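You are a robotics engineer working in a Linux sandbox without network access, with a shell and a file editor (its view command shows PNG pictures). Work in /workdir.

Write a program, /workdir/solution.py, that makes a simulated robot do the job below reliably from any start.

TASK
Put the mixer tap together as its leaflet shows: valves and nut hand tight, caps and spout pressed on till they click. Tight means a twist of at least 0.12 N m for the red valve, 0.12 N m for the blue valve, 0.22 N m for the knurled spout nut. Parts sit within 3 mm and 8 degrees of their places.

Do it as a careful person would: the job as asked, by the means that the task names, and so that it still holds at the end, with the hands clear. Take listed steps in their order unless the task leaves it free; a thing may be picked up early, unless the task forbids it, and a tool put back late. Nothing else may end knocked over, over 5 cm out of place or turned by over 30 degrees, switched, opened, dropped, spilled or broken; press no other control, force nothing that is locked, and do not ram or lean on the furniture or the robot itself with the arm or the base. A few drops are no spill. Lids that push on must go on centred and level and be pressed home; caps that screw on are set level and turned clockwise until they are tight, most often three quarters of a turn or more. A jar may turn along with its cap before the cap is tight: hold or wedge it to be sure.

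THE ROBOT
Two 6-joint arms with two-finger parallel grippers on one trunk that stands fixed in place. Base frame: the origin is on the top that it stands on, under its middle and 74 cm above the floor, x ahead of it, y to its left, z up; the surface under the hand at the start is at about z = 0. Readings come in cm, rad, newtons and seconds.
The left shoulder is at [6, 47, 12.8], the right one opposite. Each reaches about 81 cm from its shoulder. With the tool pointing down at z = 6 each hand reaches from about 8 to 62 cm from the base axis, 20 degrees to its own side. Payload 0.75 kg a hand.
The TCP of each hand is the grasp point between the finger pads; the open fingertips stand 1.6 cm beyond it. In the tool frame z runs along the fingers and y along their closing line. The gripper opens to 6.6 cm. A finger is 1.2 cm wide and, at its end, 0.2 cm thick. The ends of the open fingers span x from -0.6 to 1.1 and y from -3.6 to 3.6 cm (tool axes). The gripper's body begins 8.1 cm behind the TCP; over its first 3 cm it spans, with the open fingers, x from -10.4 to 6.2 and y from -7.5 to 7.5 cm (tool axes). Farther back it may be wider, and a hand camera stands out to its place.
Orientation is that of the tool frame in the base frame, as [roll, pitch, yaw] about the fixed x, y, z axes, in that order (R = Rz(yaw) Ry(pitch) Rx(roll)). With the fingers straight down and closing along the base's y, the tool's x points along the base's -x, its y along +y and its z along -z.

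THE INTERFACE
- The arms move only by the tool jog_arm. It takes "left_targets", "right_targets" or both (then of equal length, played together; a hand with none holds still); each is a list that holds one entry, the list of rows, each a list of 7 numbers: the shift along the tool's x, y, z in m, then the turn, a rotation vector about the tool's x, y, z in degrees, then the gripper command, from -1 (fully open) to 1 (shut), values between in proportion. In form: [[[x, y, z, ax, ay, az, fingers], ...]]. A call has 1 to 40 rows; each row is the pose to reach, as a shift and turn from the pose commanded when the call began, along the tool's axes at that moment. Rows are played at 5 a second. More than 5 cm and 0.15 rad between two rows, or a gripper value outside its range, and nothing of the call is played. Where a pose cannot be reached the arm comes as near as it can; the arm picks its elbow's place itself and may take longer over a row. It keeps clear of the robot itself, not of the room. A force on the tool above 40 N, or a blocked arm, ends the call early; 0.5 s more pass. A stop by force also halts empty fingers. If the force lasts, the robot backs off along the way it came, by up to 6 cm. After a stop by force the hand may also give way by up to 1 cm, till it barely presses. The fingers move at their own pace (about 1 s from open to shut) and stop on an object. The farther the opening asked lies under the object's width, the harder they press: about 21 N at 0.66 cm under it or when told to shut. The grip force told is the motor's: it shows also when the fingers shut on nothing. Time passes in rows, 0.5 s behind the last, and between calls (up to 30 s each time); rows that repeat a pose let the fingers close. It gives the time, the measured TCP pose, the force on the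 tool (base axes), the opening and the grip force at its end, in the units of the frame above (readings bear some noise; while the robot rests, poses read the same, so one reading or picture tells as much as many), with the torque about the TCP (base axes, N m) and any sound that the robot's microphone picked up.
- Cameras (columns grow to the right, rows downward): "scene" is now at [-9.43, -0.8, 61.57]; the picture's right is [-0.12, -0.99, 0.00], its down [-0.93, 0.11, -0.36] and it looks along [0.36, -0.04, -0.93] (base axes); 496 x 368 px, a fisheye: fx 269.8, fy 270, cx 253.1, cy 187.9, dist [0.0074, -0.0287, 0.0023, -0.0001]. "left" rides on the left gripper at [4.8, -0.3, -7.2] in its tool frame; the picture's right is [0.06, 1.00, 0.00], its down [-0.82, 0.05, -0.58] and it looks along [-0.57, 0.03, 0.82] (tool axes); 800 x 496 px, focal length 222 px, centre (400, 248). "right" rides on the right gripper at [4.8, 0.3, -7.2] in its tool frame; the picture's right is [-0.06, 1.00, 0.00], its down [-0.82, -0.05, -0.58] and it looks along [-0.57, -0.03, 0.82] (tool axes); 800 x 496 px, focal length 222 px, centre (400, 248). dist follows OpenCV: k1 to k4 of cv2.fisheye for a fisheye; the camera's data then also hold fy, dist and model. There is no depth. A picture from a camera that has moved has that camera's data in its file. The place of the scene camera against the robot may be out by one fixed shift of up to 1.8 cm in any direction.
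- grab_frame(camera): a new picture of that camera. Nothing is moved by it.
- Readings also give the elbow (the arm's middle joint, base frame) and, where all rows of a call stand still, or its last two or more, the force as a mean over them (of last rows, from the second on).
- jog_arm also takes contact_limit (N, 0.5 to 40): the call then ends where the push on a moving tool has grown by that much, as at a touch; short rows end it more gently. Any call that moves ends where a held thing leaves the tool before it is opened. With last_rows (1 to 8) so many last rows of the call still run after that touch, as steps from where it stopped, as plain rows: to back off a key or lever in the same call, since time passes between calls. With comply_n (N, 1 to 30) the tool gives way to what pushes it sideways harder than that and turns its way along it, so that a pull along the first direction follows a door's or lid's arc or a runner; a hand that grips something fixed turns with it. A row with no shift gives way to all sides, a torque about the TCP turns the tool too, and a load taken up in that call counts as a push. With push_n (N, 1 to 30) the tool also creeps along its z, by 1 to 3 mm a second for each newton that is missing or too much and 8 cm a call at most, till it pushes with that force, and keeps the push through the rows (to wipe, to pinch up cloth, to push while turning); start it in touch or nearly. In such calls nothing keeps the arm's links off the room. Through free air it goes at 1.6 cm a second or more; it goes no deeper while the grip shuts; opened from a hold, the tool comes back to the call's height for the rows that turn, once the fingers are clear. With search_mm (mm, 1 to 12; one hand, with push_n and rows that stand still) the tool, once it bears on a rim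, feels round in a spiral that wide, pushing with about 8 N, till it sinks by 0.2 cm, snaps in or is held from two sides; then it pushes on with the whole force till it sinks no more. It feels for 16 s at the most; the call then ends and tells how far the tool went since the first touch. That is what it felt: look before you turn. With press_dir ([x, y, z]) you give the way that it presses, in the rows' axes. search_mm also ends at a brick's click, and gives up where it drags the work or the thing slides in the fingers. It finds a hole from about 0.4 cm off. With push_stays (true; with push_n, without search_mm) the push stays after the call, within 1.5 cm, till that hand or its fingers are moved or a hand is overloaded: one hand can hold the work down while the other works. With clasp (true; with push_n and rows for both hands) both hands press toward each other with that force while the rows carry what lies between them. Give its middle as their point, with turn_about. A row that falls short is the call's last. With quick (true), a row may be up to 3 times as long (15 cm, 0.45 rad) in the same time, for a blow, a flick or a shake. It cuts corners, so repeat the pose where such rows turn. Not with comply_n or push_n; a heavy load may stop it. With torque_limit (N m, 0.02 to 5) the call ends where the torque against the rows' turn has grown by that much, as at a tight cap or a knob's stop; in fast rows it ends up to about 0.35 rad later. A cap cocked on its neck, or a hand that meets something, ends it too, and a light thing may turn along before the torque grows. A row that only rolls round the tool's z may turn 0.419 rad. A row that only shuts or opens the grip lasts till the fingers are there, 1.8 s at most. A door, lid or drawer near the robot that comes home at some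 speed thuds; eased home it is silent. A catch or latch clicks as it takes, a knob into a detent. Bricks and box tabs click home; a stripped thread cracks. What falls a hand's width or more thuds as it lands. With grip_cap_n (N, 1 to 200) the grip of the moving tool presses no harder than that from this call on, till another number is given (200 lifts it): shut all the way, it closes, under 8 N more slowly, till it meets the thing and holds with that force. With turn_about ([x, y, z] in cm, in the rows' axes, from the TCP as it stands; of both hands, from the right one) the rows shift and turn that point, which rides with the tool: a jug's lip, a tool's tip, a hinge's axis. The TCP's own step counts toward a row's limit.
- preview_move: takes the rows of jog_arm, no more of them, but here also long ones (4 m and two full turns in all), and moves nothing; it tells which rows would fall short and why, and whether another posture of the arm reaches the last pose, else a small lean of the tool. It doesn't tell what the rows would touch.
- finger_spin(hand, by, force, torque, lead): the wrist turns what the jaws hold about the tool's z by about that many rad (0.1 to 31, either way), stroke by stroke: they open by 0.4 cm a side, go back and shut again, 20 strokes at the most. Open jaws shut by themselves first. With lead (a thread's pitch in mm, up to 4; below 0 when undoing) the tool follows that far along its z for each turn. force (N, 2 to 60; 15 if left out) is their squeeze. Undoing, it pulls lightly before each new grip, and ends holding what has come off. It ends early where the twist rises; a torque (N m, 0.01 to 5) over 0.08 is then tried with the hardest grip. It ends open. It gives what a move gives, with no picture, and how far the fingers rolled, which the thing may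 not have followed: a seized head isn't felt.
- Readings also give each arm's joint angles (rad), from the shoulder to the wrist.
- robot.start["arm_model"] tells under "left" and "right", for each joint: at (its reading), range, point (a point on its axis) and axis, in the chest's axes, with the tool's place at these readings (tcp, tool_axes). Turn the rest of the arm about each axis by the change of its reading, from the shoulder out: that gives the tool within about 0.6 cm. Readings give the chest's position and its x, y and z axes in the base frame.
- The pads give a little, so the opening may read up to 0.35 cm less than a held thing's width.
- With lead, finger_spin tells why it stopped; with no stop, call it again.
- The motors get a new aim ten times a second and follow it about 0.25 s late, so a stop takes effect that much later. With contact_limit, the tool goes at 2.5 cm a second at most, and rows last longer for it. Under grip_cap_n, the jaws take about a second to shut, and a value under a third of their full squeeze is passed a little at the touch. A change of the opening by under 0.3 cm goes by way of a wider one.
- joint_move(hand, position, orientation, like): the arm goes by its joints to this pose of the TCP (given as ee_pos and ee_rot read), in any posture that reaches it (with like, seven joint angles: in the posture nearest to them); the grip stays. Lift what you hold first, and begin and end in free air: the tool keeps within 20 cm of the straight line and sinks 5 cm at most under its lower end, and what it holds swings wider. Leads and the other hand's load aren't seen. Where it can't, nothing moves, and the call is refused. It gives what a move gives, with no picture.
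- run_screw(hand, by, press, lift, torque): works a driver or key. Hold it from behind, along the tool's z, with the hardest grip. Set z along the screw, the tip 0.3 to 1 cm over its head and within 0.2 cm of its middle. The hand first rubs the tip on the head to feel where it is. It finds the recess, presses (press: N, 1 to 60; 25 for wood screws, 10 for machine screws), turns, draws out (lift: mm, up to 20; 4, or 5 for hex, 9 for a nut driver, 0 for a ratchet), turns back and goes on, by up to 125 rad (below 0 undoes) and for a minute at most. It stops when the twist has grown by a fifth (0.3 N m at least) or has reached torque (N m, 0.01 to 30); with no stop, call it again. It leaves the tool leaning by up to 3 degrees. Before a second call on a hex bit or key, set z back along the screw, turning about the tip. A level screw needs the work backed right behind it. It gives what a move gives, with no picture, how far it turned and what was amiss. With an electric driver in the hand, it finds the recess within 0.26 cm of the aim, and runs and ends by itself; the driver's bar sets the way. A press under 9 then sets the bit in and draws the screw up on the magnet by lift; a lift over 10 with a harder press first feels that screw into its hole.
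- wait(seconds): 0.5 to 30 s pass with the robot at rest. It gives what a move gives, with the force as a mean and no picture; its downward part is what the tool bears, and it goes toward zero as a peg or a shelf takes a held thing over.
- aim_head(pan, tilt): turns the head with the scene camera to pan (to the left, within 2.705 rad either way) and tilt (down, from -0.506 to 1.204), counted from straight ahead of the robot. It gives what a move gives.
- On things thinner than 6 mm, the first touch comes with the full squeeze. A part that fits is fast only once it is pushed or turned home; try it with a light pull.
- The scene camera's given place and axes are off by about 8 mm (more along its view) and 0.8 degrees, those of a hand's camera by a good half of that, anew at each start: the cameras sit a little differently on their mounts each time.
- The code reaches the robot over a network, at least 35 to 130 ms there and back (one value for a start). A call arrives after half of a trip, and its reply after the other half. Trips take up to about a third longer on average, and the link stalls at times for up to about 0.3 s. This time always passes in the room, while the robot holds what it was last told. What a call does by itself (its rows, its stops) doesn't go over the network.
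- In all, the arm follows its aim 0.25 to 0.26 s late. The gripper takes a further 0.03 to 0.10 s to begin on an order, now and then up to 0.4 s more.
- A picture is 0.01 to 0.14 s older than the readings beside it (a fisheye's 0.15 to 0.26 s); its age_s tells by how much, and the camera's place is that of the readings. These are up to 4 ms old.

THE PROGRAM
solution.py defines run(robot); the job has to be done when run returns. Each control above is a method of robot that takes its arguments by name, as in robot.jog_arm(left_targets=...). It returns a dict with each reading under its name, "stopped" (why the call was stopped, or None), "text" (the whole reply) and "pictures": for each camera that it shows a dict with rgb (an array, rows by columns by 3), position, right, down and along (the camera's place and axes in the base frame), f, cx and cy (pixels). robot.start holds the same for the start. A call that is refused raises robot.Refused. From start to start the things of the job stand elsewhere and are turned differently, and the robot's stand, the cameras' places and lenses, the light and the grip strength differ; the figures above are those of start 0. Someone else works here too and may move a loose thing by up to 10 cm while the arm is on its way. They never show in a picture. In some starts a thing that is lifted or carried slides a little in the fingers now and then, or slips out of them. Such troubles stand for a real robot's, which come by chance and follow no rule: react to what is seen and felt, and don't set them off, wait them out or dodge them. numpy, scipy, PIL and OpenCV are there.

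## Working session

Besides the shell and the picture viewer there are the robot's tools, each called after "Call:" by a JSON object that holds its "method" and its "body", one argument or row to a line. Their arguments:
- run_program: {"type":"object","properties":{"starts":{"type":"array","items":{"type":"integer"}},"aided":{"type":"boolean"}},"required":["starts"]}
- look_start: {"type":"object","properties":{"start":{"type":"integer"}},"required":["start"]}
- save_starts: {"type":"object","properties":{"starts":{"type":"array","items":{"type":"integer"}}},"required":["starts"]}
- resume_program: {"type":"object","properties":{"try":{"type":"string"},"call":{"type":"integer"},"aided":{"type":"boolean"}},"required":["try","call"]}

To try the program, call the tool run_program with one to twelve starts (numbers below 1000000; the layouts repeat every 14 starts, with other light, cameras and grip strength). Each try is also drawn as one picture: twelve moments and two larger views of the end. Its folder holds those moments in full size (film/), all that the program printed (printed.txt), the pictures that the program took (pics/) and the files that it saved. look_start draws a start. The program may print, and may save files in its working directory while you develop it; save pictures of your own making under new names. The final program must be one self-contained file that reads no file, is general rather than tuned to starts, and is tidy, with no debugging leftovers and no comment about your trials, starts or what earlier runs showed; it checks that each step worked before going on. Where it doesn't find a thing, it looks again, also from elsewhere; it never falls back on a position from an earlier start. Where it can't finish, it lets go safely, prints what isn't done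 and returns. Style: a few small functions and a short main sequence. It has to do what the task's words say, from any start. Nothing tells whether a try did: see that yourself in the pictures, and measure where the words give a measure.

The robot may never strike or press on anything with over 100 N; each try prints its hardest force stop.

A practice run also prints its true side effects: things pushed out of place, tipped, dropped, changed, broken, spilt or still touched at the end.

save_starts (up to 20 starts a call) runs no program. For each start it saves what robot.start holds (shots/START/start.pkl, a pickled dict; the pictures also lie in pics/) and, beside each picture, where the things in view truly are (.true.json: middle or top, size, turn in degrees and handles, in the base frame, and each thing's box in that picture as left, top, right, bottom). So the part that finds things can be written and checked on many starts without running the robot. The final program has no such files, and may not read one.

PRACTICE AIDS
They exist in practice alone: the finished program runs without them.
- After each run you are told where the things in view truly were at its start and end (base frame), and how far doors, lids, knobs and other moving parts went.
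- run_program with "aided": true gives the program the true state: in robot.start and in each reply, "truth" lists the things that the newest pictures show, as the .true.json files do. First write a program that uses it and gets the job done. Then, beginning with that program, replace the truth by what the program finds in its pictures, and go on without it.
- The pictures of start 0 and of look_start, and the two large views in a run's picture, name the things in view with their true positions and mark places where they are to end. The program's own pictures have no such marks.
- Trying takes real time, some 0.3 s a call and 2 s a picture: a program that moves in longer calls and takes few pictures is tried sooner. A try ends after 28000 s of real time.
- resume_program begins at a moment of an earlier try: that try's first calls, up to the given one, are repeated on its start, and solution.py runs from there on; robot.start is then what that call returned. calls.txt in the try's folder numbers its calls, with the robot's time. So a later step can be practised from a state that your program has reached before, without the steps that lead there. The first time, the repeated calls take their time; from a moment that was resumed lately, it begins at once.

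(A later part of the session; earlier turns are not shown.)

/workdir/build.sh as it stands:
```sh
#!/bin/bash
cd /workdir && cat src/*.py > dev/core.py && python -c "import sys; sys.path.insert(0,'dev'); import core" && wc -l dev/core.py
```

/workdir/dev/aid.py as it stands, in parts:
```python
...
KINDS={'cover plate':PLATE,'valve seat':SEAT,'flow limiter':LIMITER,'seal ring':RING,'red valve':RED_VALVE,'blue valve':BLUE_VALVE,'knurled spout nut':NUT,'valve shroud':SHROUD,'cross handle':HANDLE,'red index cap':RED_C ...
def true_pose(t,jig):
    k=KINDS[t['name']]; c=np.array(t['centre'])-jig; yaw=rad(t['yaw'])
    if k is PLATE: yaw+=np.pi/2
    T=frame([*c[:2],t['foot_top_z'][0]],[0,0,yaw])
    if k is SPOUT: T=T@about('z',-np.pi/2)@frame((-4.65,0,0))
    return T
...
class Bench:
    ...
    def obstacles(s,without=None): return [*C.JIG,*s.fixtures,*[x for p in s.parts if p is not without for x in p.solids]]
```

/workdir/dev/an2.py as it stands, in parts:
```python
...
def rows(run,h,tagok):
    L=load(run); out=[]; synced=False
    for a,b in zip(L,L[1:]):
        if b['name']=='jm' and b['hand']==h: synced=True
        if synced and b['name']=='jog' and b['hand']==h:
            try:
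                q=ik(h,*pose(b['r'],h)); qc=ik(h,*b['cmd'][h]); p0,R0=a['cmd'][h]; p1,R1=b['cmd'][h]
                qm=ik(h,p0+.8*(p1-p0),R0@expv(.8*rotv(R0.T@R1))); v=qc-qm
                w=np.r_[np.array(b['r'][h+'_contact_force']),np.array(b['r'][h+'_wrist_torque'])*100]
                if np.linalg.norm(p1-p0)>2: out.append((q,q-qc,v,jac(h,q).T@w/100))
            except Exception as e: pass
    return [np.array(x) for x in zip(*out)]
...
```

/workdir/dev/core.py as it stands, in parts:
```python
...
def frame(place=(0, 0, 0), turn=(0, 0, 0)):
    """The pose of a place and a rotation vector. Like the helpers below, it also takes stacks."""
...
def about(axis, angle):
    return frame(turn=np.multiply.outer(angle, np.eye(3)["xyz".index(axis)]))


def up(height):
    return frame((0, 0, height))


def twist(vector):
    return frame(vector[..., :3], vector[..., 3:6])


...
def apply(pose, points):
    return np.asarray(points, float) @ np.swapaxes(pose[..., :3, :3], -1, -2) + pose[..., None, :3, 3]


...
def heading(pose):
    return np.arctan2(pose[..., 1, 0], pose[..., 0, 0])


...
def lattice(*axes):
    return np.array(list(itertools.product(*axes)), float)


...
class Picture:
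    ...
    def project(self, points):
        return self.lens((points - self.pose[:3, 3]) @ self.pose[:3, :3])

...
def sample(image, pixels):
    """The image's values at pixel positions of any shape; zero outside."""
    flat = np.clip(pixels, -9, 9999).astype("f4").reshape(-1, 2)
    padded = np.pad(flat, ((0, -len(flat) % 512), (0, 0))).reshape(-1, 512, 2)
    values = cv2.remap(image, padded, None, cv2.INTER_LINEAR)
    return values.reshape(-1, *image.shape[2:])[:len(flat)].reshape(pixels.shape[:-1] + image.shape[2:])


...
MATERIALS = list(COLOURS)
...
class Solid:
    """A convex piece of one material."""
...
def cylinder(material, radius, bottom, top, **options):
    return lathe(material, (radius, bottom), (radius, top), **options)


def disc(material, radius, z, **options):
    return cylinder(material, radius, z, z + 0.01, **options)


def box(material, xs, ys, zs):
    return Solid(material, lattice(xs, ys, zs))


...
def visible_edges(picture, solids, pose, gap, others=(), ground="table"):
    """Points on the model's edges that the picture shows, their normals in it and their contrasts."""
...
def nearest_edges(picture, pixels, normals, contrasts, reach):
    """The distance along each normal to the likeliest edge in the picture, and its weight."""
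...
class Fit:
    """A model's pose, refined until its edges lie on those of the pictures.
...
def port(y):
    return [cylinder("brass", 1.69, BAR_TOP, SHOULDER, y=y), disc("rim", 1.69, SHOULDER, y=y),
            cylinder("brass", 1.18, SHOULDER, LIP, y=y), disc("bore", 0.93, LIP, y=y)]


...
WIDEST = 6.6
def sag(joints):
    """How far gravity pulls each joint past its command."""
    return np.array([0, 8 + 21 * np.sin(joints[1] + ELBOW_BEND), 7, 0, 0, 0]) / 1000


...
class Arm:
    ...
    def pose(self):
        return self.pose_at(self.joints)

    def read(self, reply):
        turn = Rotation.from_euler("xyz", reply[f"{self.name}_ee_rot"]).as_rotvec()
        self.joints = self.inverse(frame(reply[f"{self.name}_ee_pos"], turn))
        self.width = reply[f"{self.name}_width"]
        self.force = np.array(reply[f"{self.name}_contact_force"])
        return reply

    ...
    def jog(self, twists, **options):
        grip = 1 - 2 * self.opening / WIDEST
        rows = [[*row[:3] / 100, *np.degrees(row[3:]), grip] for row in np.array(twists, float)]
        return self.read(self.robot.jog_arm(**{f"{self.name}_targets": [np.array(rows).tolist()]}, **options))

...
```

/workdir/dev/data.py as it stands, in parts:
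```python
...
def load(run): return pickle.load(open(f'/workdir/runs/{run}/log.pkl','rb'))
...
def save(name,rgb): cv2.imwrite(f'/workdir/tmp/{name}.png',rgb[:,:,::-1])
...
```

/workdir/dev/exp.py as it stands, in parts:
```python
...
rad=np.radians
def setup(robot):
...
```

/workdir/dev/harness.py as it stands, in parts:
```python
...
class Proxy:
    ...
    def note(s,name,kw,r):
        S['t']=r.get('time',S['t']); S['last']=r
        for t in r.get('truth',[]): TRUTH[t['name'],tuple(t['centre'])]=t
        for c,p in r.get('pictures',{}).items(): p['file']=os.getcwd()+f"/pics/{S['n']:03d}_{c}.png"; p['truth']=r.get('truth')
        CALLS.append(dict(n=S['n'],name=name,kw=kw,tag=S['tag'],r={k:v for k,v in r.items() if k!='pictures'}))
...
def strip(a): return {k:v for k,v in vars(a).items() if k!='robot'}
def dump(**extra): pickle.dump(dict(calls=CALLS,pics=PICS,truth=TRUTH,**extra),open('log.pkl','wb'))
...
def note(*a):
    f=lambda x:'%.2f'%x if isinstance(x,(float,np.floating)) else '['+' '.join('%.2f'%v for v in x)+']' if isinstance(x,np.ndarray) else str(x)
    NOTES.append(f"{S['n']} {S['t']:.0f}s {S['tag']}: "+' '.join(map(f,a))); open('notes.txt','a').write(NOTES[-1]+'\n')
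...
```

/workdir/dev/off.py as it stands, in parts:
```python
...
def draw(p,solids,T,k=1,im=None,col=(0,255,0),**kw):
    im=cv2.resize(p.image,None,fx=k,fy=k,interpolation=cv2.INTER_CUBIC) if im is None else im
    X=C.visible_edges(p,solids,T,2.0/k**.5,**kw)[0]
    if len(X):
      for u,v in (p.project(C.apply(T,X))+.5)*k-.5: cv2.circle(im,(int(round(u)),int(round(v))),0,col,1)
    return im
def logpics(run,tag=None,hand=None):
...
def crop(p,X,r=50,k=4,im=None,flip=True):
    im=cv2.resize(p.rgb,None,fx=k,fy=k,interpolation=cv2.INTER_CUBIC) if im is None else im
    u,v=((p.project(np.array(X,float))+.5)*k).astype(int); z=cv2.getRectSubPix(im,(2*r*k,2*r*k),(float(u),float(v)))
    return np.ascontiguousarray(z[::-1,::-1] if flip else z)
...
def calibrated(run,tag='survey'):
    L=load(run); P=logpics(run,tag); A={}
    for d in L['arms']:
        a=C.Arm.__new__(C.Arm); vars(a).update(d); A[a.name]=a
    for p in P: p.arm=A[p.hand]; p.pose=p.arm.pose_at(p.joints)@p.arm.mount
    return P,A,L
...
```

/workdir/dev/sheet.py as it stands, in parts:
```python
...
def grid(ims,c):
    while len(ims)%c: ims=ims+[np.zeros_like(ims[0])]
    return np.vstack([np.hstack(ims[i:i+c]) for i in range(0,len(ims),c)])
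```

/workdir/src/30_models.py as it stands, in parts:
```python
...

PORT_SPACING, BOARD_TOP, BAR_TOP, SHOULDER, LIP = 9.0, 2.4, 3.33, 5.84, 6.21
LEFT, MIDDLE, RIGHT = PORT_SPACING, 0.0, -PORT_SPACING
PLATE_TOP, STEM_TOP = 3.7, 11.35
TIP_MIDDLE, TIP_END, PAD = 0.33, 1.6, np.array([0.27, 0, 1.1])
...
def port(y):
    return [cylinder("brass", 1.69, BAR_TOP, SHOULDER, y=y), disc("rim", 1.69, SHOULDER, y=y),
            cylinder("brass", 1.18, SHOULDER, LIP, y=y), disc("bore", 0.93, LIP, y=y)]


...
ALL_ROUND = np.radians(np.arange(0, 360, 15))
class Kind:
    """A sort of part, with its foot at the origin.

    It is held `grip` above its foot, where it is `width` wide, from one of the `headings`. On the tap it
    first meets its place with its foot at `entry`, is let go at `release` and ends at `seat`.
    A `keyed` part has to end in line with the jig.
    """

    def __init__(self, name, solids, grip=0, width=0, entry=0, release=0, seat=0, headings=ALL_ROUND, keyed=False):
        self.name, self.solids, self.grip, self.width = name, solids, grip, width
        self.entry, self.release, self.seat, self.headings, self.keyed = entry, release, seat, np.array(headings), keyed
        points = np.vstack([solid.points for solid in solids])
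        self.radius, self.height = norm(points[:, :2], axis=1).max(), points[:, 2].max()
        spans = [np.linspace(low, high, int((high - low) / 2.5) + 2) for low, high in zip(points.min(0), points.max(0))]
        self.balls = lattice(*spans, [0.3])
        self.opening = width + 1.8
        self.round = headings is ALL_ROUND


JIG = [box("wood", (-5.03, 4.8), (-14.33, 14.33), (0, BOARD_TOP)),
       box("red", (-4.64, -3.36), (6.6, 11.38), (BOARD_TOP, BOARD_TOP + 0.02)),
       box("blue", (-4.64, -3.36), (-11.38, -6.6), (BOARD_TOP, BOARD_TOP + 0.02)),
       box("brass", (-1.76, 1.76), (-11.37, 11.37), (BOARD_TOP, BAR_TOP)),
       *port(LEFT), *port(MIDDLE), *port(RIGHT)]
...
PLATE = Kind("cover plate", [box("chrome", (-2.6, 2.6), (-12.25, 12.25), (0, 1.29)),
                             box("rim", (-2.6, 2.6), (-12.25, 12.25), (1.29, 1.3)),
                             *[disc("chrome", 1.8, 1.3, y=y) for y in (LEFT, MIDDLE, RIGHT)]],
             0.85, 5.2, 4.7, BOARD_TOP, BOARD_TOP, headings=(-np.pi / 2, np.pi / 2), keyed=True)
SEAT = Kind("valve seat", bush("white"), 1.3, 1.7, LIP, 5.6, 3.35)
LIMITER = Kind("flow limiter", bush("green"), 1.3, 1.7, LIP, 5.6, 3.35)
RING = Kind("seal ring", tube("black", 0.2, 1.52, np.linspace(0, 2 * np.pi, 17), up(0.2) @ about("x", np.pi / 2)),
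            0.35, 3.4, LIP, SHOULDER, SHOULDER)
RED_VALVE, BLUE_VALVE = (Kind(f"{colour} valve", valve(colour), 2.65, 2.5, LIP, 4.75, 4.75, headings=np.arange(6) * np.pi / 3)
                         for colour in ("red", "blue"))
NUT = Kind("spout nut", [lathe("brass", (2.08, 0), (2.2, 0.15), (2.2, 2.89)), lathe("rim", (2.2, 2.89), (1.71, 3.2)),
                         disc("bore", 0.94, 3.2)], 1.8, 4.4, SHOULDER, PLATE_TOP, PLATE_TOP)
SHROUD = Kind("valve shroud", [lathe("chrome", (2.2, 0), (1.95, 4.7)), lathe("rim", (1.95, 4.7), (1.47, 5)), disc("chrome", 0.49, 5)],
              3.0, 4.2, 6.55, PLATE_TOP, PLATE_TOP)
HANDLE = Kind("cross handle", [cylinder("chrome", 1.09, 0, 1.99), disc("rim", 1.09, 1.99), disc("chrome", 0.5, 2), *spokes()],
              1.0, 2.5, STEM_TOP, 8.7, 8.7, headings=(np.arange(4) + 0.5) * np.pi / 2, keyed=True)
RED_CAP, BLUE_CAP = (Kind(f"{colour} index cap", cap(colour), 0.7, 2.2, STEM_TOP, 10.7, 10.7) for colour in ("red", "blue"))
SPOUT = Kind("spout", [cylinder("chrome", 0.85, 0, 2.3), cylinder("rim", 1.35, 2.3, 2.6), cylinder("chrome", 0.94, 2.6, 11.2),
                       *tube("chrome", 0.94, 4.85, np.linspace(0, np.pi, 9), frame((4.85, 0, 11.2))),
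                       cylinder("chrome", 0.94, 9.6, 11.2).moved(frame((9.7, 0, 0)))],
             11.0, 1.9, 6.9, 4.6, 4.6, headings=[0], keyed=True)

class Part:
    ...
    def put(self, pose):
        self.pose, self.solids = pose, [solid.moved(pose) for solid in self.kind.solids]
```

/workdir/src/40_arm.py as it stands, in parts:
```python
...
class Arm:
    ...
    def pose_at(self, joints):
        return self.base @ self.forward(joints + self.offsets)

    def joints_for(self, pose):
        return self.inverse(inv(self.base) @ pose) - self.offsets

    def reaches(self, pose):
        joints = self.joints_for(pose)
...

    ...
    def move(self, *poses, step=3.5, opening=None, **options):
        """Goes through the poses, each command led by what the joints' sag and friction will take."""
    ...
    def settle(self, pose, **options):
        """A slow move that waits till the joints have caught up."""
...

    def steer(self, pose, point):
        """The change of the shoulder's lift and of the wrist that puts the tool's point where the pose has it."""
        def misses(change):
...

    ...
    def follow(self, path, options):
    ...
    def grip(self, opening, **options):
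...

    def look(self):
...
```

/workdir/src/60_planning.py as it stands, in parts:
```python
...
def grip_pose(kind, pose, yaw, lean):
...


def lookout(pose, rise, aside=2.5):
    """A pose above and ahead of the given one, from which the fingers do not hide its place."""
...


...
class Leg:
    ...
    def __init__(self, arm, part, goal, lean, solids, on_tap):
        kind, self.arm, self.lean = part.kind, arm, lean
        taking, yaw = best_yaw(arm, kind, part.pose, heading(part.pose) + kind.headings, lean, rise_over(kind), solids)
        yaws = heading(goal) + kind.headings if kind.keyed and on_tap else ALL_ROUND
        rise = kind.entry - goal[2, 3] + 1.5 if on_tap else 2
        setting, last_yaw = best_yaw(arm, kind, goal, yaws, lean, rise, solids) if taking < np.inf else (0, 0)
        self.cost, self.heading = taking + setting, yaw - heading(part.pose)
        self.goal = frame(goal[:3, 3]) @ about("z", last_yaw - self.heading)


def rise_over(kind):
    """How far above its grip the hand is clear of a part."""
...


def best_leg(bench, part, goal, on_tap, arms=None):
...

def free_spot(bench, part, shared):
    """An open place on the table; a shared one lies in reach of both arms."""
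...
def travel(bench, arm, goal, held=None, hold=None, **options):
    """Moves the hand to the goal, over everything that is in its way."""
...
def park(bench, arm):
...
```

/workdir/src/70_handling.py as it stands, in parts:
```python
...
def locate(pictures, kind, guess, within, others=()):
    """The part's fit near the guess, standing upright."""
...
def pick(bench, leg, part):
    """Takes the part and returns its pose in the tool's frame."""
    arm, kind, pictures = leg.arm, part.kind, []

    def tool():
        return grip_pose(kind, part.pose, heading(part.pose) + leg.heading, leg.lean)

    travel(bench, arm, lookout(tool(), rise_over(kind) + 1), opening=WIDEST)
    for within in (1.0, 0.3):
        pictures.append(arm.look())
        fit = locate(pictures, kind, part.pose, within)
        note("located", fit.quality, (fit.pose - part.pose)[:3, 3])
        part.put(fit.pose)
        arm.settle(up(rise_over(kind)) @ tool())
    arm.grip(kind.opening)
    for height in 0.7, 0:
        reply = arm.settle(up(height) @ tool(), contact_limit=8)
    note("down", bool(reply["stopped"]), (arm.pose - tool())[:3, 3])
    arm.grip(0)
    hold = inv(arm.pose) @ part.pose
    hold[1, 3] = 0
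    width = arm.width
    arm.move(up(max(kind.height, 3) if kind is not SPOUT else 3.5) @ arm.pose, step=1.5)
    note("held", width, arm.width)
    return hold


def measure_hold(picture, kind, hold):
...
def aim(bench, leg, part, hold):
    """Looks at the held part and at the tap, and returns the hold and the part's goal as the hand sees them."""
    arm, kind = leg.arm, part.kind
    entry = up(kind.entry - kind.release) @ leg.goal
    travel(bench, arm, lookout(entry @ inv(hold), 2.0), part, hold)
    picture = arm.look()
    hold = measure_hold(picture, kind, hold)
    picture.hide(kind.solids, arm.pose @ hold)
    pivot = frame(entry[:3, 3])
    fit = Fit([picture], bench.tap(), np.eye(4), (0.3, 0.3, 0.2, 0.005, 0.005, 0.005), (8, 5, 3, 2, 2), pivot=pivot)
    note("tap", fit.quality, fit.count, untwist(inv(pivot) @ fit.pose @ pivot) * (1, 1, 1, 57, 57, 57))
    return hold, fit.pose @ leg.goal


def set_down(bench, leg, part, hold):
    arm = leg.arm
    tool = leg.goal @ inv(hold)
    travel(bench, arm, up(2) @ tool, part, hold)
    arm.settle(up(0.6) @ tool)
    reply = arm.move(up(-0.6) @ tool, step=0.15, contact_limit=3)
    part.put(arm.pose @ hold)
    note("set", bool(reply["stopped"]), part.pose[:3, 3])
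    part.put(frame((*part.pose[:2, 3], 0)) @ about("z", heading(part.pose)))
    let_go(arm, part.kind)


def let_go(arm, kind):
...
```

View /workdir/tmp/a.png

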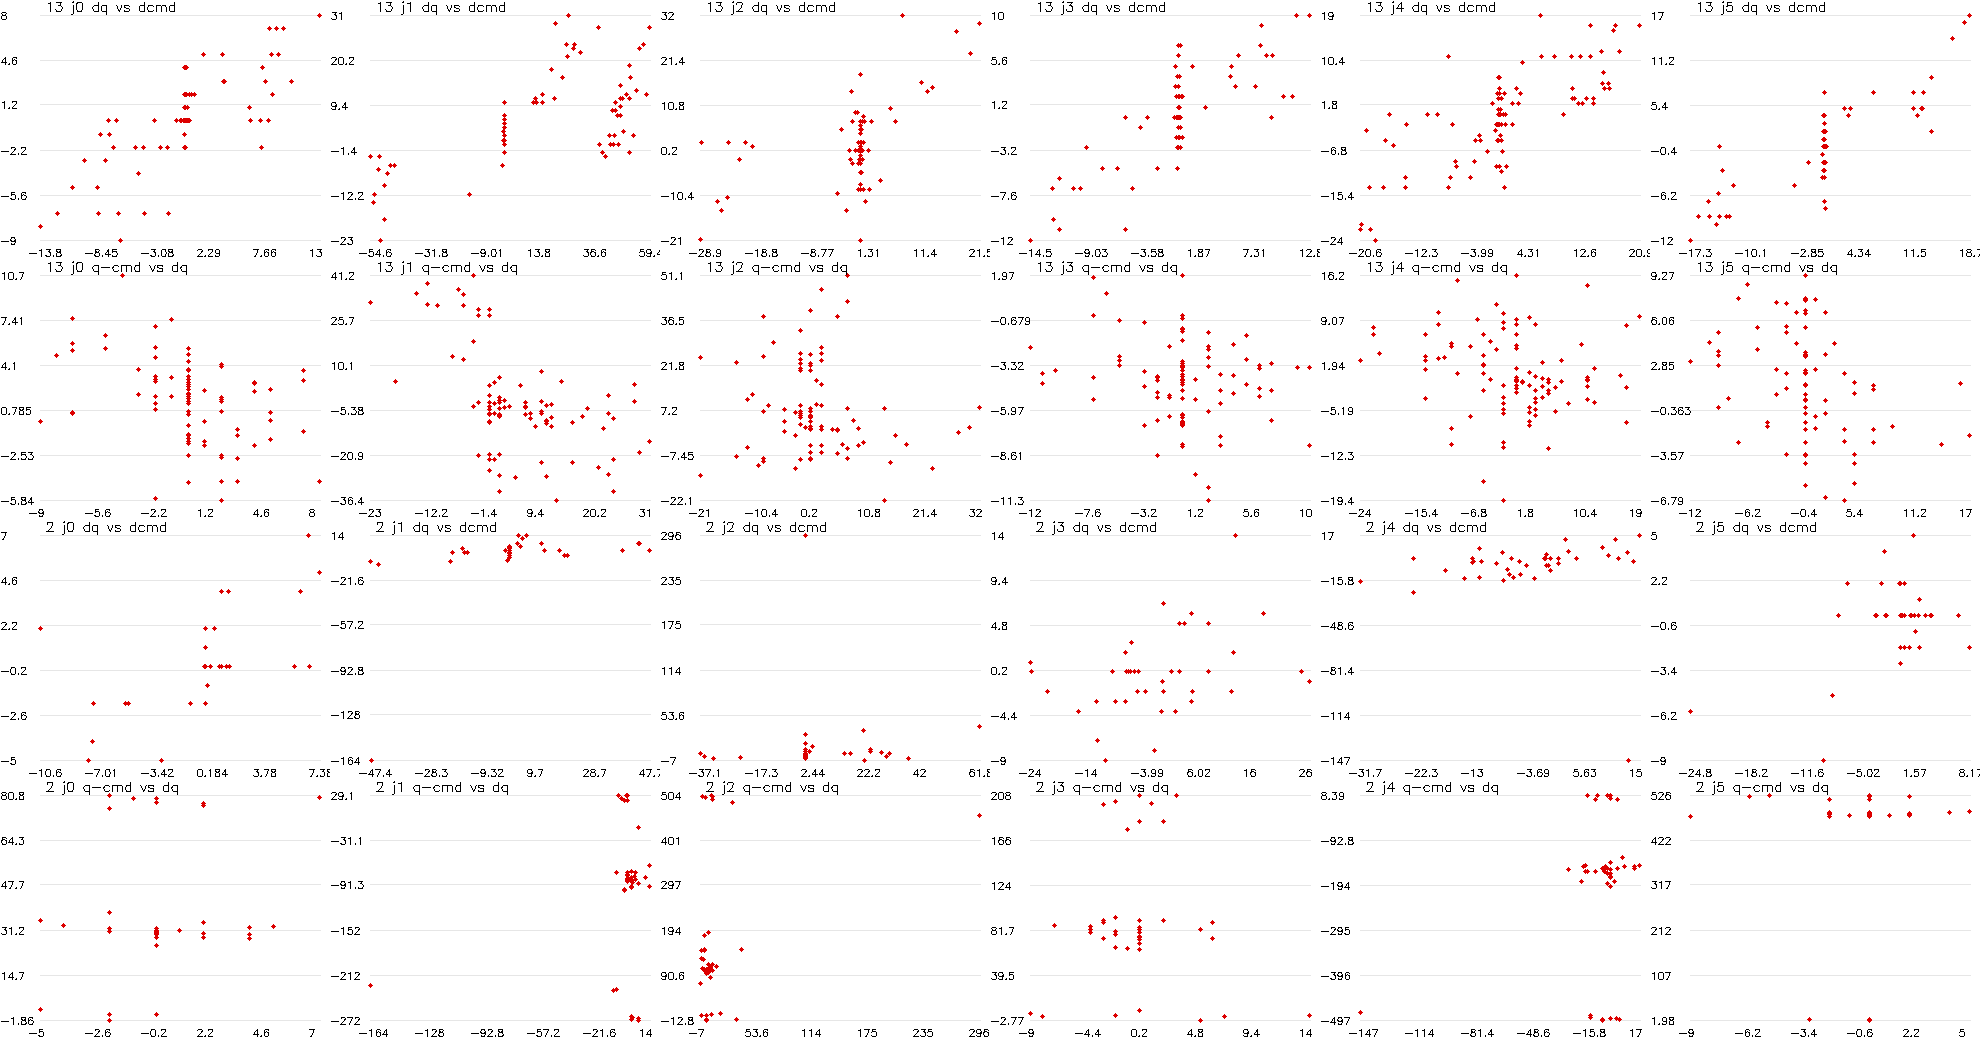

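```bash
cd /workdir
cat > dev/jig3.py <<'EOF'
from off import *
from core import *
P=[]
for k in (0,1,2,4,5,7,9,10,12,13):
    Q,A,L=calibrated(f'010_start{k}','cal'); P+=[p for i,p in enumerate(Q) if i%9 in (3,4,8,6)][::2]
print(len(P))
p0=dict(x0=-5.03,x1=4.8,y=14.33,z0=.25,bt=2.62,bw=1.76,bl=11.37,bar=3.6,pr=1.69,lr=1.18,lip=6.47,br=.93,px0=-4.64,px1=-3.36,py0=6.6,py1=11.38)
def make(d):
    g=type('G',(),d); port=lambda y:[cylinder("brass",g.pr,g.bar,6.1,y=y),disc("rim",g.pr,6.1,y=y),cylinder("brass",g.lr,6.1,g.lip,y=y),disc("bore",g.br,g.lip,y=y)]
    return [box("wood",(g.x0,g.x1),(-g.y,g.y),(g.z0,g.bt)),box("red",(g.px0,g.px1),(g.py0,g.py1),(g.bt,g.bt+.02)),box("blue",(g.px0,g.px1),(-g.py1,-g.py0),(g.bt,g.bt+.02)),box("brass",(-g.bw,g.bw),(-g.bl,g.bl),(g.bt,g.bar)),*port(9),*port(0),*port(-9)]
T=[]
for p in P:
    f=Fit([p],make(p0),up(-.25),(.5,.5,.5,.02,.02,.02),gap=4); T.append(f.pose if f.quality>.42 and f.count>150 else None)
P,T=zip(*[(p,t) for p,t in zip(P,T) if t is not None]); T=list(T); print(len(P))
# joint Gauss-Newton: each edge point moves with the parameters (nearest model vertex interpolation by finite differences of the outline)
names=list(p0); d=dict(p0)
def offs(p,S,S2,t,pts,nor,own):
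    # signed pixel shift of each edge point's solid outline along its normal
    px=p.project(apply(t,pts)); out=np.zeros(len(pts))
    for i,(a,b) in enumerate(zip(S,S2)):
        m=own==i
        if m.any() and not np.allclose(a.points,b.points):
            ua,ub=p.project(apply(t,a.points)),p.project(apply(t,b.points)); out[m]=(nor[m]@ub.T).max(1)-(nor[m]@ua.T).max(1)
    return out
for it in range(6):
    S=make(d); H=np.eye(len(names)+1)*1.; g=np.zeros(len(names)+1); qs=[]
    for k,p in enumerate(P):
        f=Fit([p],S,T[k],(.5,.5,.5,.02,.02,.02),(3,2,2),gap=3); T[k]=t=f.pose; qs.append(f.quality)
        pts,nor,con=visible_edges(p,S,t,3); px=p.project(apply(t,pts)); dist,w=nearest_edges(p,px,nor,con,3)
        own=np.array([abs((pts@s.planes[:,:3].T+s.planes[:,3]).max(1)) for s in S]).argmin(0)
        ok=np.array([(p.pose[:3,2]@(apply(t,s.points)-p.pose[:3,3]).T).min()>1 for s in S])[own]
        Jp=np.array([((p.project(apply(t@twist(e*1e-4),pts))-px)*nor).sum(1)/1e-4 for e in np.eye(6)]).T
        Jm=np.array([offs(p,S,make({**d,n:d[n]+.005}),t,pts,nor,own)/.005 for n in names]+[((px-p.centre)*nor).sum(1)/222]).T
        w=ok*w/(1+(dist/1.0)**2)**2; A=Jp.T@(Jp*w[:,None])+np.eye(6); K=np.linalg.solve(A,Jp.T@(Jm*w[:,None])); Jr=Jm-Jp@K
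        H+=Jr.T@(Jr*w[:,None]); g+=Jr.T@(w*dist)
    st=np.linalg.solve(H[:-1,:-1],g[:-1])*1.5
    for n,s in zip(names,st): d[n]+=s
    print('%.3f'%np.mean(qs),' '.join(f'{n} {v:.2f}' for n,v in d.items()),'df',np.linalg.solve(H,g)[-1].round(2))
EOF
cd dev && time python jig3.py
```

```text
0Traceback (most recent call last):
  File "/workdir/dev/jig3.py", line 14, in <module>
    P,T=zip(*[(p,t) for p,t in zip(P,T) if t is not None]); T=list(T); print(len(P))
    ^^^
ValueError: not enough values to unpack (expected 2, got 0)

real	0m1.102s
user	0m1.075s
sys	0m0.157s
```

```bash
cd /workdir/dev && cat ../runs/010_start0/solution.py && python - <<'EOF'
from off import *
import collections
for r in ('010_start0','011_start4'):
    L=load(r); print(collections.Counter(d['tag'] for d in L['pics']))
EOF
```

```text
import sys; sys.path.insert(0,'/workdir/dev')
from exp import *
SURVEY=[(30,38,25,0,0),(42,32,24,0,12),(39,17,23,-20,15),(31,16,23,-90,0),(27,13,22,0,0),(18,15,22,-5,-5),(19,17,22,-90,0),(13,23,22,-150,0),(15,29,23,0,0),(27,30,24,80,0)]
NEAR=[(-7,4,15,0,5),(-3,9,14,-80,-5),(0,12,14,-130,0),(-8,12,14,-35,20),(-4,6,16,40,-5),(-3,3,12,-30,-8)]
def run(robot):
    robot=Proxy(robot); arms=[Arm(robot,h) for h in ('left','right')]; errs=[]
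    try:
        for a in arms: a.move(pointing((25,38*a.side,28),-a.side*.4))
        robot.aim_head(pan=0,tilt=1.0); sc=Picture(robot.grab_frame(camera='scene')['pictures']['scene']); f=find_jig(sc)
        for a in arms:
            B=a.base=a.first_base=inv(frame([*f.pose[:2,3],0],[0,0,heading(f.pose)])); S['tag']='mount'
            out=['%.2f'%calibrate_mount(a,a.look())]; S['tag']='survey'
            for i,(x,y,z,yaw,lean) in enumerate(SURVEY+NEAR):
                P=pointing((x,y*a.side,z),rad(yaw*a.side),rad(lean))
                if i<len(SURVEY): P=a.base@P
                if i==len(SURVEY): a.move(pointing((-10,10*a.side,24),-a.side*.8))
                if not a.reaches(P): P=frame((-3,3*a.side,0))@P
                if not a.reaches(P): out.append('x'); continue
                r=a.move(P); T=a.pose; g=sight_jig(a.look(),JIG); out.append(('-' if g is None else '%.0f'%(100*g.quality))+'!'*(bool(r['stopped']) or any('reach' in k for k in r)))
            print(*out); S['tag']='funnel'
            for x,y,z,yaw in ((0,9,10,-60),(-2,6,12,-20),(-1,10,11,-100),(-14,15,10,-50),(-16,26,10,-20)):
                P=pointing((x,y*a.side,z),rad(yaw*a.side))
                if not a.reaches(up(2.5)@P@frame((-2.5,0,0))): continue
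                a.move(up(6)@P@frame((2,0,0)) if a.reaches(up(6)@P@frame((2,0,0))) else up(3)@P); a.move(up(2.5)@P@frame((-2.5,0,0))); a.funnel(P); e=(a.pose-P)[:3,3]; rot=untwist(a.pose@inv(P))[3:]
                a.move(a.aimed(up(-1)@P,(0,0,0)),step=.25,contact_limit=5); errs.append(np.r_[e,(a.pose-up(-1)@P)[:3,3],rot*5.73]*10)
            a.move(pointing((-10,14*a.side,24),-a.side*.8),park(a))
        print('rms',np.sqrt((np.array(errs)**2).mean(0)))
    except Exception as e: print(traceback.format_exc()[-400:])
    finally: dump(arms=[strip(a) for a in arms],errs=errs,scene=sc.data)
Counter({'survey': 32, 'mount': 2})
Counter({'cal': 18, 'spout 0': 12, 'red index cap 9': 11, 'blue index cap -9': 11, 'cross handle -9': 9, 'seal ring -9': 8, 'red valve 9': 8, 'blue valve -9': 8, 'spout nut 0': 8, 'valve shroud -9': 8, 'cover plate 0': 7, 'seal ring 0': 7, 'seal ring 9': 7, 'valve shroud 9': 7, 'cross handle 9': 7, 'valve seat -9': 6, 'valve seat 9': 6, 'flow limiter 0': 6, 'red valve spin': 5, 'blue valve spin': 4, 'spout nut spin': 3})
```

```bash
cd /workdir/dev && sed -i "s/calibrated(f'010_start{k}','cal'); P+=.*/calibrated(f'010_start{k}'); P+=[p for p in Q if norm(p.pose[:3,3])<29][k%2::2]/" jig3.py && time python jig3.py
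```

```text
58
57
0.518 x0 -5.00 x1 4.81 y 14.35 z0 0.17 bt 2.59 bw 1.78 bl 11.40 bar 3.51 pr 1.68 lr 1.19 lip 6.40 br 0.94 px0 -4.60 px1 -3.34 py0 6.60 py1 11.38 df -1.3
0.516 x0 -4.98 x1 4.82 y 14.36 z0 0.09 bt 2.57 bw 1.80 bl 11.43 bar 3.44 pr 1.68 lr 1.17 lip 6.38 br 0.95 px0 -4.59 px1 -3.33 py0 6.60 py1 11.38 df -1.27
0.511 x0 -4.98 x1 4.83 y 14.36 z0 0.05 bt 2.54 bw 1.83 bl 11.45 bar 3.37 pr 1.67 lr 1.15 lip 6.36 br 0.95 px0 -4.59 px1 -3.32 py0 6.59 py1 11.39 df -1.09
0.509 x0 -4.97 x1 4.83 y 14.36 z0 0.05 bt 2.52 bw 1.85 bl 11.47 bar 3.32 pr 1.67 lr 1.12 lip 6.35 br 0.95 px0 -4.59 px1 -3.31 py0 6.59 py1 11.39 df -0.83
0.508 x0 -4.97 x1 4.84 y 14.35 z0 0.09 bt 2.51 bw 1.85 bl 11.47 bar 3.30 pr 1.67 lr 1.09 lip 6.33 br 0.95 px0 -4.58 px1 -3.31 py0 6.58 py1 11.38 df -0.6
0.513 x0 -4.96 x1 4.84 y 14.34 z0 0.12 bt 2.50 bw 1.85 bl 11.46 bar 3.29 pr 1.66 lr 1.04 lip 6.31 br 0.96 px0 -4.57 px1 -3.30 py0 6.57 py1 11.37 df -0.37
real	0m50.073s
user	0m48.036s
sys	0m0.808s
```

```bash
cd /workdir/dev && cat > t.py <<'EOF'
from off import *
from core import *
exec(open('jig3.py').read().split('print(len(P))')[1].split('T=[]')[0])
d=dict(p0,x0=-4.98,x1=4.82,y=14.35,z0=.05,bt=2.52,bw=1.8,bl=11.43,bar=3.45,pr=1.68,lr=1.19,lip=6.42,br=.95,px0=-4.59,px1=-3.33)
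S=make(d); ims=[]
P=[p for p in logpics('011_start4','cal') if norm(p.pose[:3,3])<26]+logpics('011_start4','valve seat')
c=sorted(((norm(p.pose[:3,3]-(0,y,6)),i,y) for i,p in enumerate(P) for y in (-9,0,9) if sample(p.free,p.project(np.array([(0,y,6.),(0,y,3)]))).all()))
for _,i,y in c[:8:2]:
    p=P[i]; f=Fit([p],S,up(-.2),(.5,.5,.5,.02,.02,.02)); X=apply(f.pose,[(0,y,5)])[0]
    ims+=[crop(p,X,45,5),crop(p,X,45,5,draw(p,S,f.pose,5))]
save('a',grid(ims[::2]+ims[1::2],4))
EOF
python t.py
```

```text
(no output)
```

View /workdir/tmp/a.png

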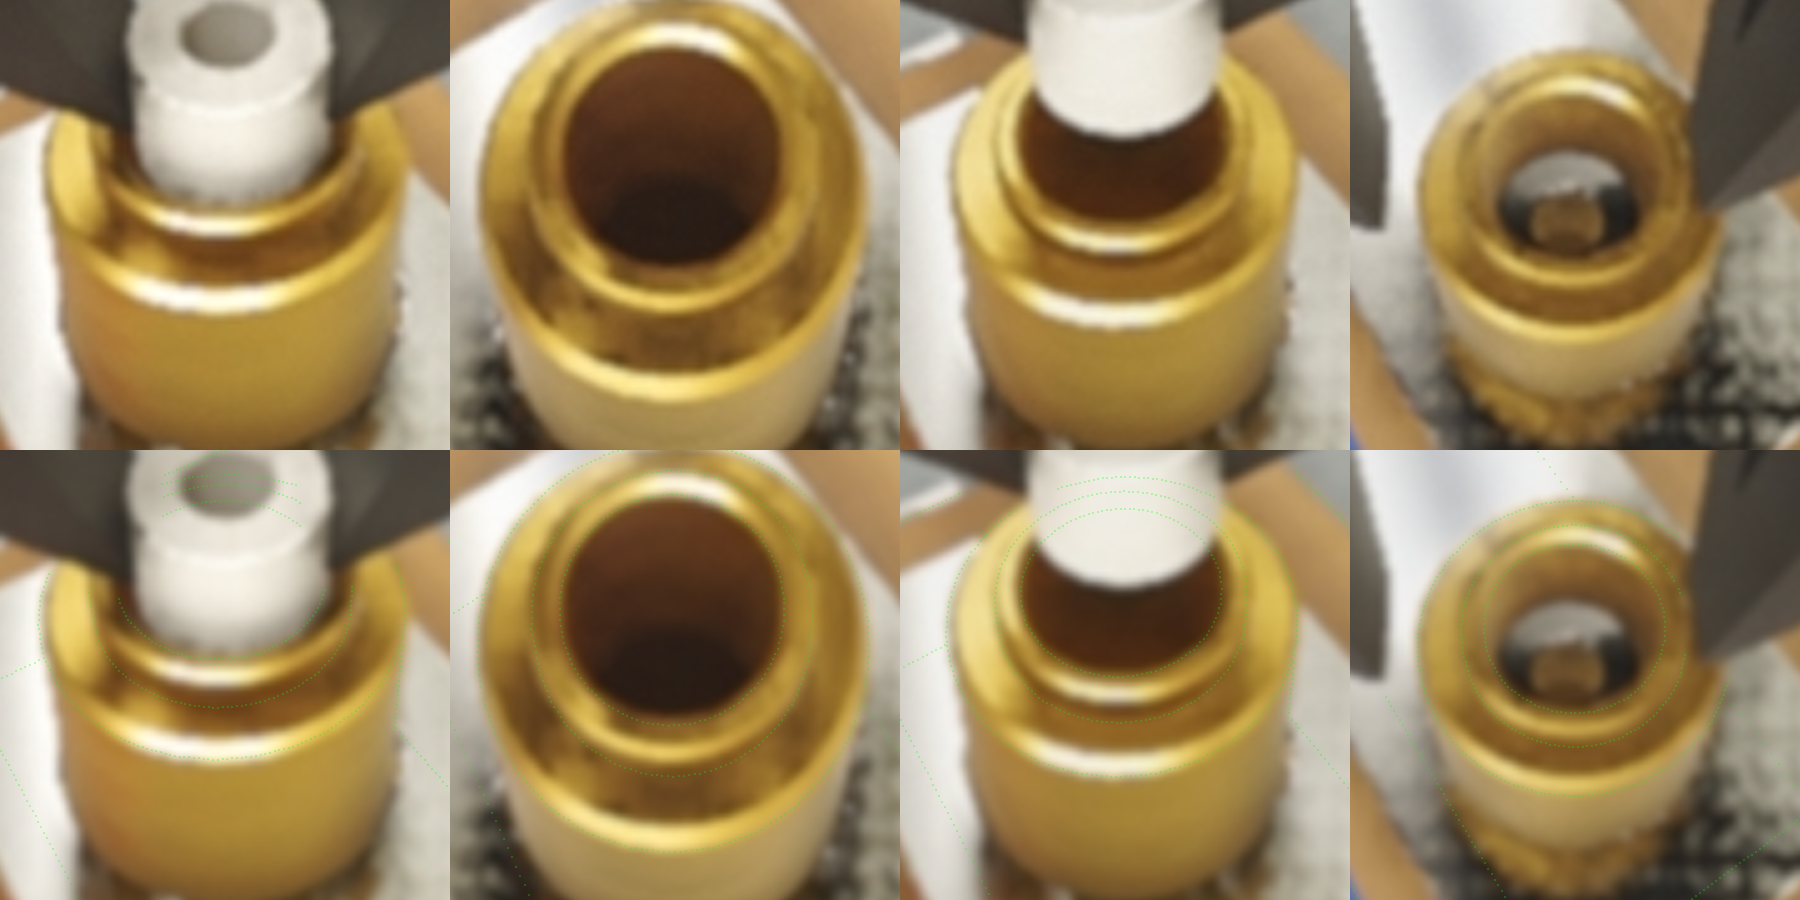

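```bash
cd /workdir && python - <<'EOF'
s=open('src/30_models.py').read()
rep=[("PORT_SPACING, BOARD_TOP, BAR_TOP, SHOULDER, LIP = 9.0, 2.4, 3.33, 5.84, 6.21","PORT_SPACING, BOARD_TOP, BAR_TOP, SHOULDER, LIP = 9.0, 2.52, 3.45, 6.0, 6.4"),
("PLATE_TOP, STEM_TOP = 3.7, 11.35","PLATE_TOP, STEM_TOP = 3.8, 11.85"),
('box("wood", (-5.03, 4.8), (-14.33, 14.33), (0, BOARD_TOP))','box("wood", (-4.99, 4.82), (-14.35, 14.35), (0.08, BOARD_TOP))'),
("(-4.64, -3.36)","(-4.6, -3.34)"),("(-1.76, 1.76), (-11.37, 11.37)","(-1.79, 1.79), (-11.42, 11.42)"),
('disc("bore", 0.93, LIP, y=y)','disc("bore", 0.95, LIP, y=y)'),
("0.85, 5.2, 4.7, BOARD_TOP, BOARD_TOP, headings=(-np.pi / 2, np.pi / 2), keyed=True)","0.85, 5.2, 4.9, BOARD_TOP, BOARD_TOP, clear=LIP, headings=(-np.pi / 2, np.pi / 2), keyed=True)"),
("1.3, 1.7, LIP, 5.6, 3.35","1.3, 1.7, 6.5, 5.9, 3.6"),
("0.35, 3.4, LIP, SHOULDER, SHOULDER","0.35, 3.4, 6.5, 6.1, 6.1"),
("2.65, 2.5, LIP, 4.75, 4.75","2.65, 2.5, 6.5, 5.6, 5.25"),
("1.8, 4.4, SHOULDER, PLATE_TOP, PLATE_TOP","1.5, 4.4, 6.5, 4.6, 4.2"),
("3.0, 4.2, 6.55, PLATE_TOP, PLATE_TOP)","4.2, 4.0, 7.1, PLATE_TOP, PLATE_TOP, clear=STEM_TOP)"),
("STEM_TOP, 8.7, 8.7","STEM_TOP, 8.8, 8.8"),("STEM_TOP, 10.7, 10.7","STEM_TOP, 10.95, 10.95"),
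("11.0, 1.9, 6.9, 4.6, 4.6","11.0, 1.9, 7.4, 5.1, 5.1"),
("seat=0, headings=ALL_ROUND","seat=0, clear=0, headings=ALL_ROUND"),
("        points = np.vstack([solid.points for solid in solids])\n","        self.clear = max(clear, entry)\n        points = np.vstack([solid.points for solid in solids])\n"),
("    first meets its place with its foot at `entry`, is let go at `release` and ends at `seat`.","    passes over its place with its foot above `clear`, meets it at `entry`, is let go at `release` and ends at `seat`."),
]
for a,b in rep:
    assert a in s,a
    s=s.replace(a,b)
open('src/30_models.py','w').write(s)
s=open('src/60_planning.py').read()
s=s.replace("rise = kind.entry - goal[2, 3] + 1.5 if on_tap else 2","rise = kind.clear - goal[2, 3] + 1.0 if on_tap else 2")
open('src/60_planning.py','w').write(s)
s=open('src/70_handling.py').read()
s=s.replace("""    entry = up(kind.entry - kind.release) @ leg.goal
    travel(bench, arm, lookout(entry @ inv(hold), 2.0), part, hold)""","""    entry = up(kind.entry - kind.release) @ leg.goal
    travel(bench, arm, lookout(entry @ inv(hold), kind.clear - kind.entry + 1.8), part, hold)""")
s=s.replace("reply = arm.settle(up(height) @ tool(), contact_limit=8)","reply = arm.settle(up(height) @ tool())")
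s=s.replace("""    arm.settle(up(0.6) @ tool)
    reply = arm.move(up(-0.6) @ tool, step=0.15, contact_limit=3)""","""    arm.settle(up(0.6) @ tool)
    reply = arm.settle(up(-0.2) @ tool)""")
open('src/70_handling.py','w').write(s)
EOF
./build.sh; cat > solution.py <<'EOF'
import sys; sys.path.insert(0,'/workdir/dev')
from aid import *
STEPS=[(PLATE,0,4),(SEAT,-9,4),(LIMITER,0,0),(RING,0,4),(RING,-9,0),(BLUE_VALVE,-9,4),(NUT,0,8),(SHROUD,-9,4),(HANDLE,-9,4),(BLUE_CAP,-9,0),(SPOUT,0,0)]
Bench.tap=lambda s:[*C.JIG,*[x for p in s.parts if p.fitted and p.kind not in (SEAT,LIMITER) for x in p.solids]]
D=[]; SC=[]; rng=np.random.default_rng(START)
def tru(arm,kind,near):
    p=arm.look(); T=[t for t in p.truth if KINDS.get(t['name']) is kind]
    if not T: return np.full(5,np.nan)
    t=min(T,key=lambda t:norm(np.array(t['centre'])-JIGAT-near)); return np.r_[(np.array(t['centre'])-JIGAT-near)[:2],t['foot_top_z'][0],t['tilt'],t['yaw']]
def extra(r): return {k:v for k,v in r.items() if not k.startswith(('left_','right_','chest','head')) and k not in('time','text','pictures','truth') and v is not None}
def land(b,leg,part,hold,method,off):
    arm,kind=leg.arm,part.kind; hold,goal=aim(b,leg,part,hold); z0=goal[2,3]-kind.release; near=leg.goal[:3,3]; t0=S['t']
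    at=lambda:(arm.pose@hold)[:3,3]-(*goal[:2,3],z0); rec=[]
    def log(s,r=None): rec.append((s,at(),tru(arm,kind,near),extra(r) if r else None,arm.force))
    entry=frame(off)@up(kind.entry-kind.release)@goal@inv(hold); j=arm.joints_for(entry)
    dn=np.eye(6)[1]/norm((inv(arm.base)@entry)[:2,3]-arm.shoulder[:2]); down=lambda:(arm.pose[:3,:3].T@(0,0,-1)).tolist()
    if kind.clear>kind.entry: arm.settle(up(kind.clear-kind.entry+1.2)@entry)
    arm.settle(arm.pose_at(j-1.5*dn)); arm.settle(arm.pose_at(j-.6*dn)); log('hover')
    if method=='hop':
        for i in range(4):
            ch=arm.steer(entry,hold[:3,3])*(1,1,1,.6,.6,.6)
            if i: arm.follow([arm.joints+ch-.5*dn]*2,{}); ch=arm.steer(entry,hold[:3,3])*np.eye(6)[1]
            arm.follow([*np.linspace(arm.joints,arm.joints+ch+.4*dn,4)[1:],arm.joints+ch+.4*dn],{}); log('hop')
            if at()[2]<kind.entry-.25: break
        if kind.entry-kind.release>.5: arm.settle(up(kind.release-.1-at()[2])@arm.pose); log('deep')
    elif method=='wiggle':
        for i in range(3):
            a=np.arange(1,13)*np.pi/3; amp=(.1+.1*i)*np.minimum(1,np.minimum(a/2,(a[-1]-a)/2)); R=arm.pose[:3,:3]
            rows=np.column_stack([np.column_stack([amp*np.cos(a),amp*np.sin(a),0*a])@R,0*a,0*a,(kind is PLATE)*amp/12*np.sin(1.6*a)])
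            r=arm.jog(rows,push_n=2,press_dir=down()); log('wig',r)
            if at()[2]<kind.release+.25: break
    else:
        r=arm.jog(np.zeros((2,6)),push_n=int(method[-1]),search_mm=3,press_dir=down()); log('search',r)
    D.append(dict(kind=kind.name,method=method,off=off,rec=rec,time=S['t']-t0)); note(method,off,at(),rec[-1][2])
    return hold,rec[-1][2],down
def screw(b,part):
    kind=part.kind; S['tag']=kind.name+' spin'; pose=up(kind.release-kind.seat)@part.pose; solids=b.obstacles(part); best=[]
    for a in b.arms:
        for yaw in heading(pose)+kind.headings:
            T=grip_pose(kind,pose,yaw,0); best.append((abs(a.joints_for(T)[5]-a.side*2.1)+(0 if a.reaches(up(6)@T) else 9)+norm(T[:3,3]-apply(a.base,[a.shoulder])[0])/20,yaw,a))
    _,yaw,arm=min(best,key=lambda e:e[0]); T=grip_pose(kind,pose,yaw,0)
    travel(b,arm,lookout(T,rise_over(kind)),opening=WIDEST); fit=locate([arm.look()],kind,pose,.5); note('loc',fit.quality,fit.pose[:3,3])
    T=grip_pose(kind,frame((*fit.pose[:2,3],pose[2,3])),yaw,0)@frame((PAD[0],0,0)); arm.move(up(rise_over(kind))@T,opening=kind.opening); arm.settle(up(.8)@T); arm.settle(T)
    push=dict(push_n=3) if START%2 else {}; total=0; top=(.6 if kind is NUT else .4)
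    for stroke in range(7):
        arm.grip(0); j0=arm.joints[5]; cmd=0; tight=False
        while cmd<4.1 and not tight:
            st=.35 if not SC or SC[-1][0]!=kind.name or abs(SC[-1][5])<.08 else .08
            r=arm.jog([(0,0,0,0,0,st/2),(0,0,0,0,0,st),(0,0,0,0,0,st)],**push); cmd+=st; tq=r[arm.name+'_wrist_torque'][2]
            SC.append((kind.name,stroke,total+cmd,cmd-abs(arm.joints[5]-j0),arm.width,tq,(arm.pose-T)[:3,3],extra(r),tru(arm,kind,pose[:3,3]) if abs(tq)>.08 or cmd>4.1 else None)); tight=abs(tq)>top or 'heard' in extra(r)
        total+=cmd; note('stroke',total,SC[-1][3:]); arm.grip(kind.opening)
        if tight: break
        arm.jog(np.outer(np.linspace(0,-cmd,13)[1:],np.eye(6)[5])); arm.settle(T)
    arm.command=arm.joints-sag(arm.joints); let_go(arm,kind); note('after',tru(arm,kind,pose[:3,3]))
def run(robot):
    robot=Proxy(robot); arms=[]
    try:
        arms=setup(robot); b=Bench(arms,START); b.fixtures=[s for s in b.fixtures if MATERIALS[s.material]!='white']+[Solid('white',lattice([18,34],[-16,24],[0]).tolist()+lattice([32],[-16,24],[26]).tolist())]
        for kind,y,n in STEPS:
            P=[p for p in b.parts if p.kind is kind and not p.fitted]; S['tag']=f'{kind.name} {y}'
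            goal=frame((0,y,kind.release),(0,0,np.pi*(kind is SPOUT)))
            leg,p=min(((best_leg(b,p,goal,True),p) for p in P),key=lambda e:e[0].cost)
            if leg.cost>200:
                spot=free_spot(b,p,True); leg,p=min(((best_leg(b,p,spot,False),p) for p in P),key=lambda e:e[0].cost); note('RELAY',leg.arm.name,leg.lean,leg.cost)
                set_down(b,leg,p,pick(b,leg,p)); leg=best_leg(b,p,goal,True)
            note('LEG',leg.arm.name,leg.lean,leg.cost); hold=pick(b,leg,p); M=['hop','wiggle','search3','search8']
            for i in range(n+3):
                a=rng.uniform(0,7); off=np.array([np.cos(a),np.sin(a),0])*.15*(i<n and rng.random()<.5); arm=leg.arm
                hold,t,down=land(b,leg,p,hold,M[(i+START)%4] if i<n or n==0 else M[1+(i+START)%3],off)
                if i>=n and (t[2]<kind.release+.3 or kind in (BLUE_CAP,SPOUT)): break
                arm.move(up(kind.clear+1.5-t[2])@arm.pose,step=1); t=tru(arm,kind,goal[:3,3]); D[-1]['lifted']=t
                if t[3]>5 and t[3]<35:
                    leg=best_leg(b,p,goal,True,[arm]); hold=measure_hold(arm.look(),kind,hold); leg.goal=free_spot(b,p,False)@about('z',heading(leg.goal)); note('REGRASP',t)
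                    set_down(b,leg,p,hold); leg=best_leg(b,p,goal,True); hold=pick(b,leg,p)
            if kind in (BLUE_CAP,SPOUT):
                for f in (5,8,12,16,22):
                    if 'heard' in extra(S['last']) or any(x[3] and 'heard' in x[3] for x in D[-1]['rec']): break
                    r=arm.jog(np.zeros((8,6)),push_n=f,press_dir=down()); note('push',f,extra(r),arm.force,tru(arm,kind,goal[:3,3]))
                    if 'heard' in extra(r): break
            let_go(arm,kind); t=tru(arm,kind,goal[:3,3]); note('after',t); p.put(frame((0,y,kind.seat))@about('z',rad(t[4]) if kind is BLUE_VALVE else heading(leg.goal))); p.fitted=True
            if kind in (BLUE_VALVE,NUT): screw(b,p)
            dump(D=D,SC=SC)
        for a in arms: park(b,a)
    except Exception as e: print(traceback.format_exc()[-500:])
    finally: dump(arms=[strip(a) for a in arms],D=D,SC=SC)
EOF
python -c "import ast;ast.parse(open('solution.py').read())"
```

```text
879 dev/core.py
```

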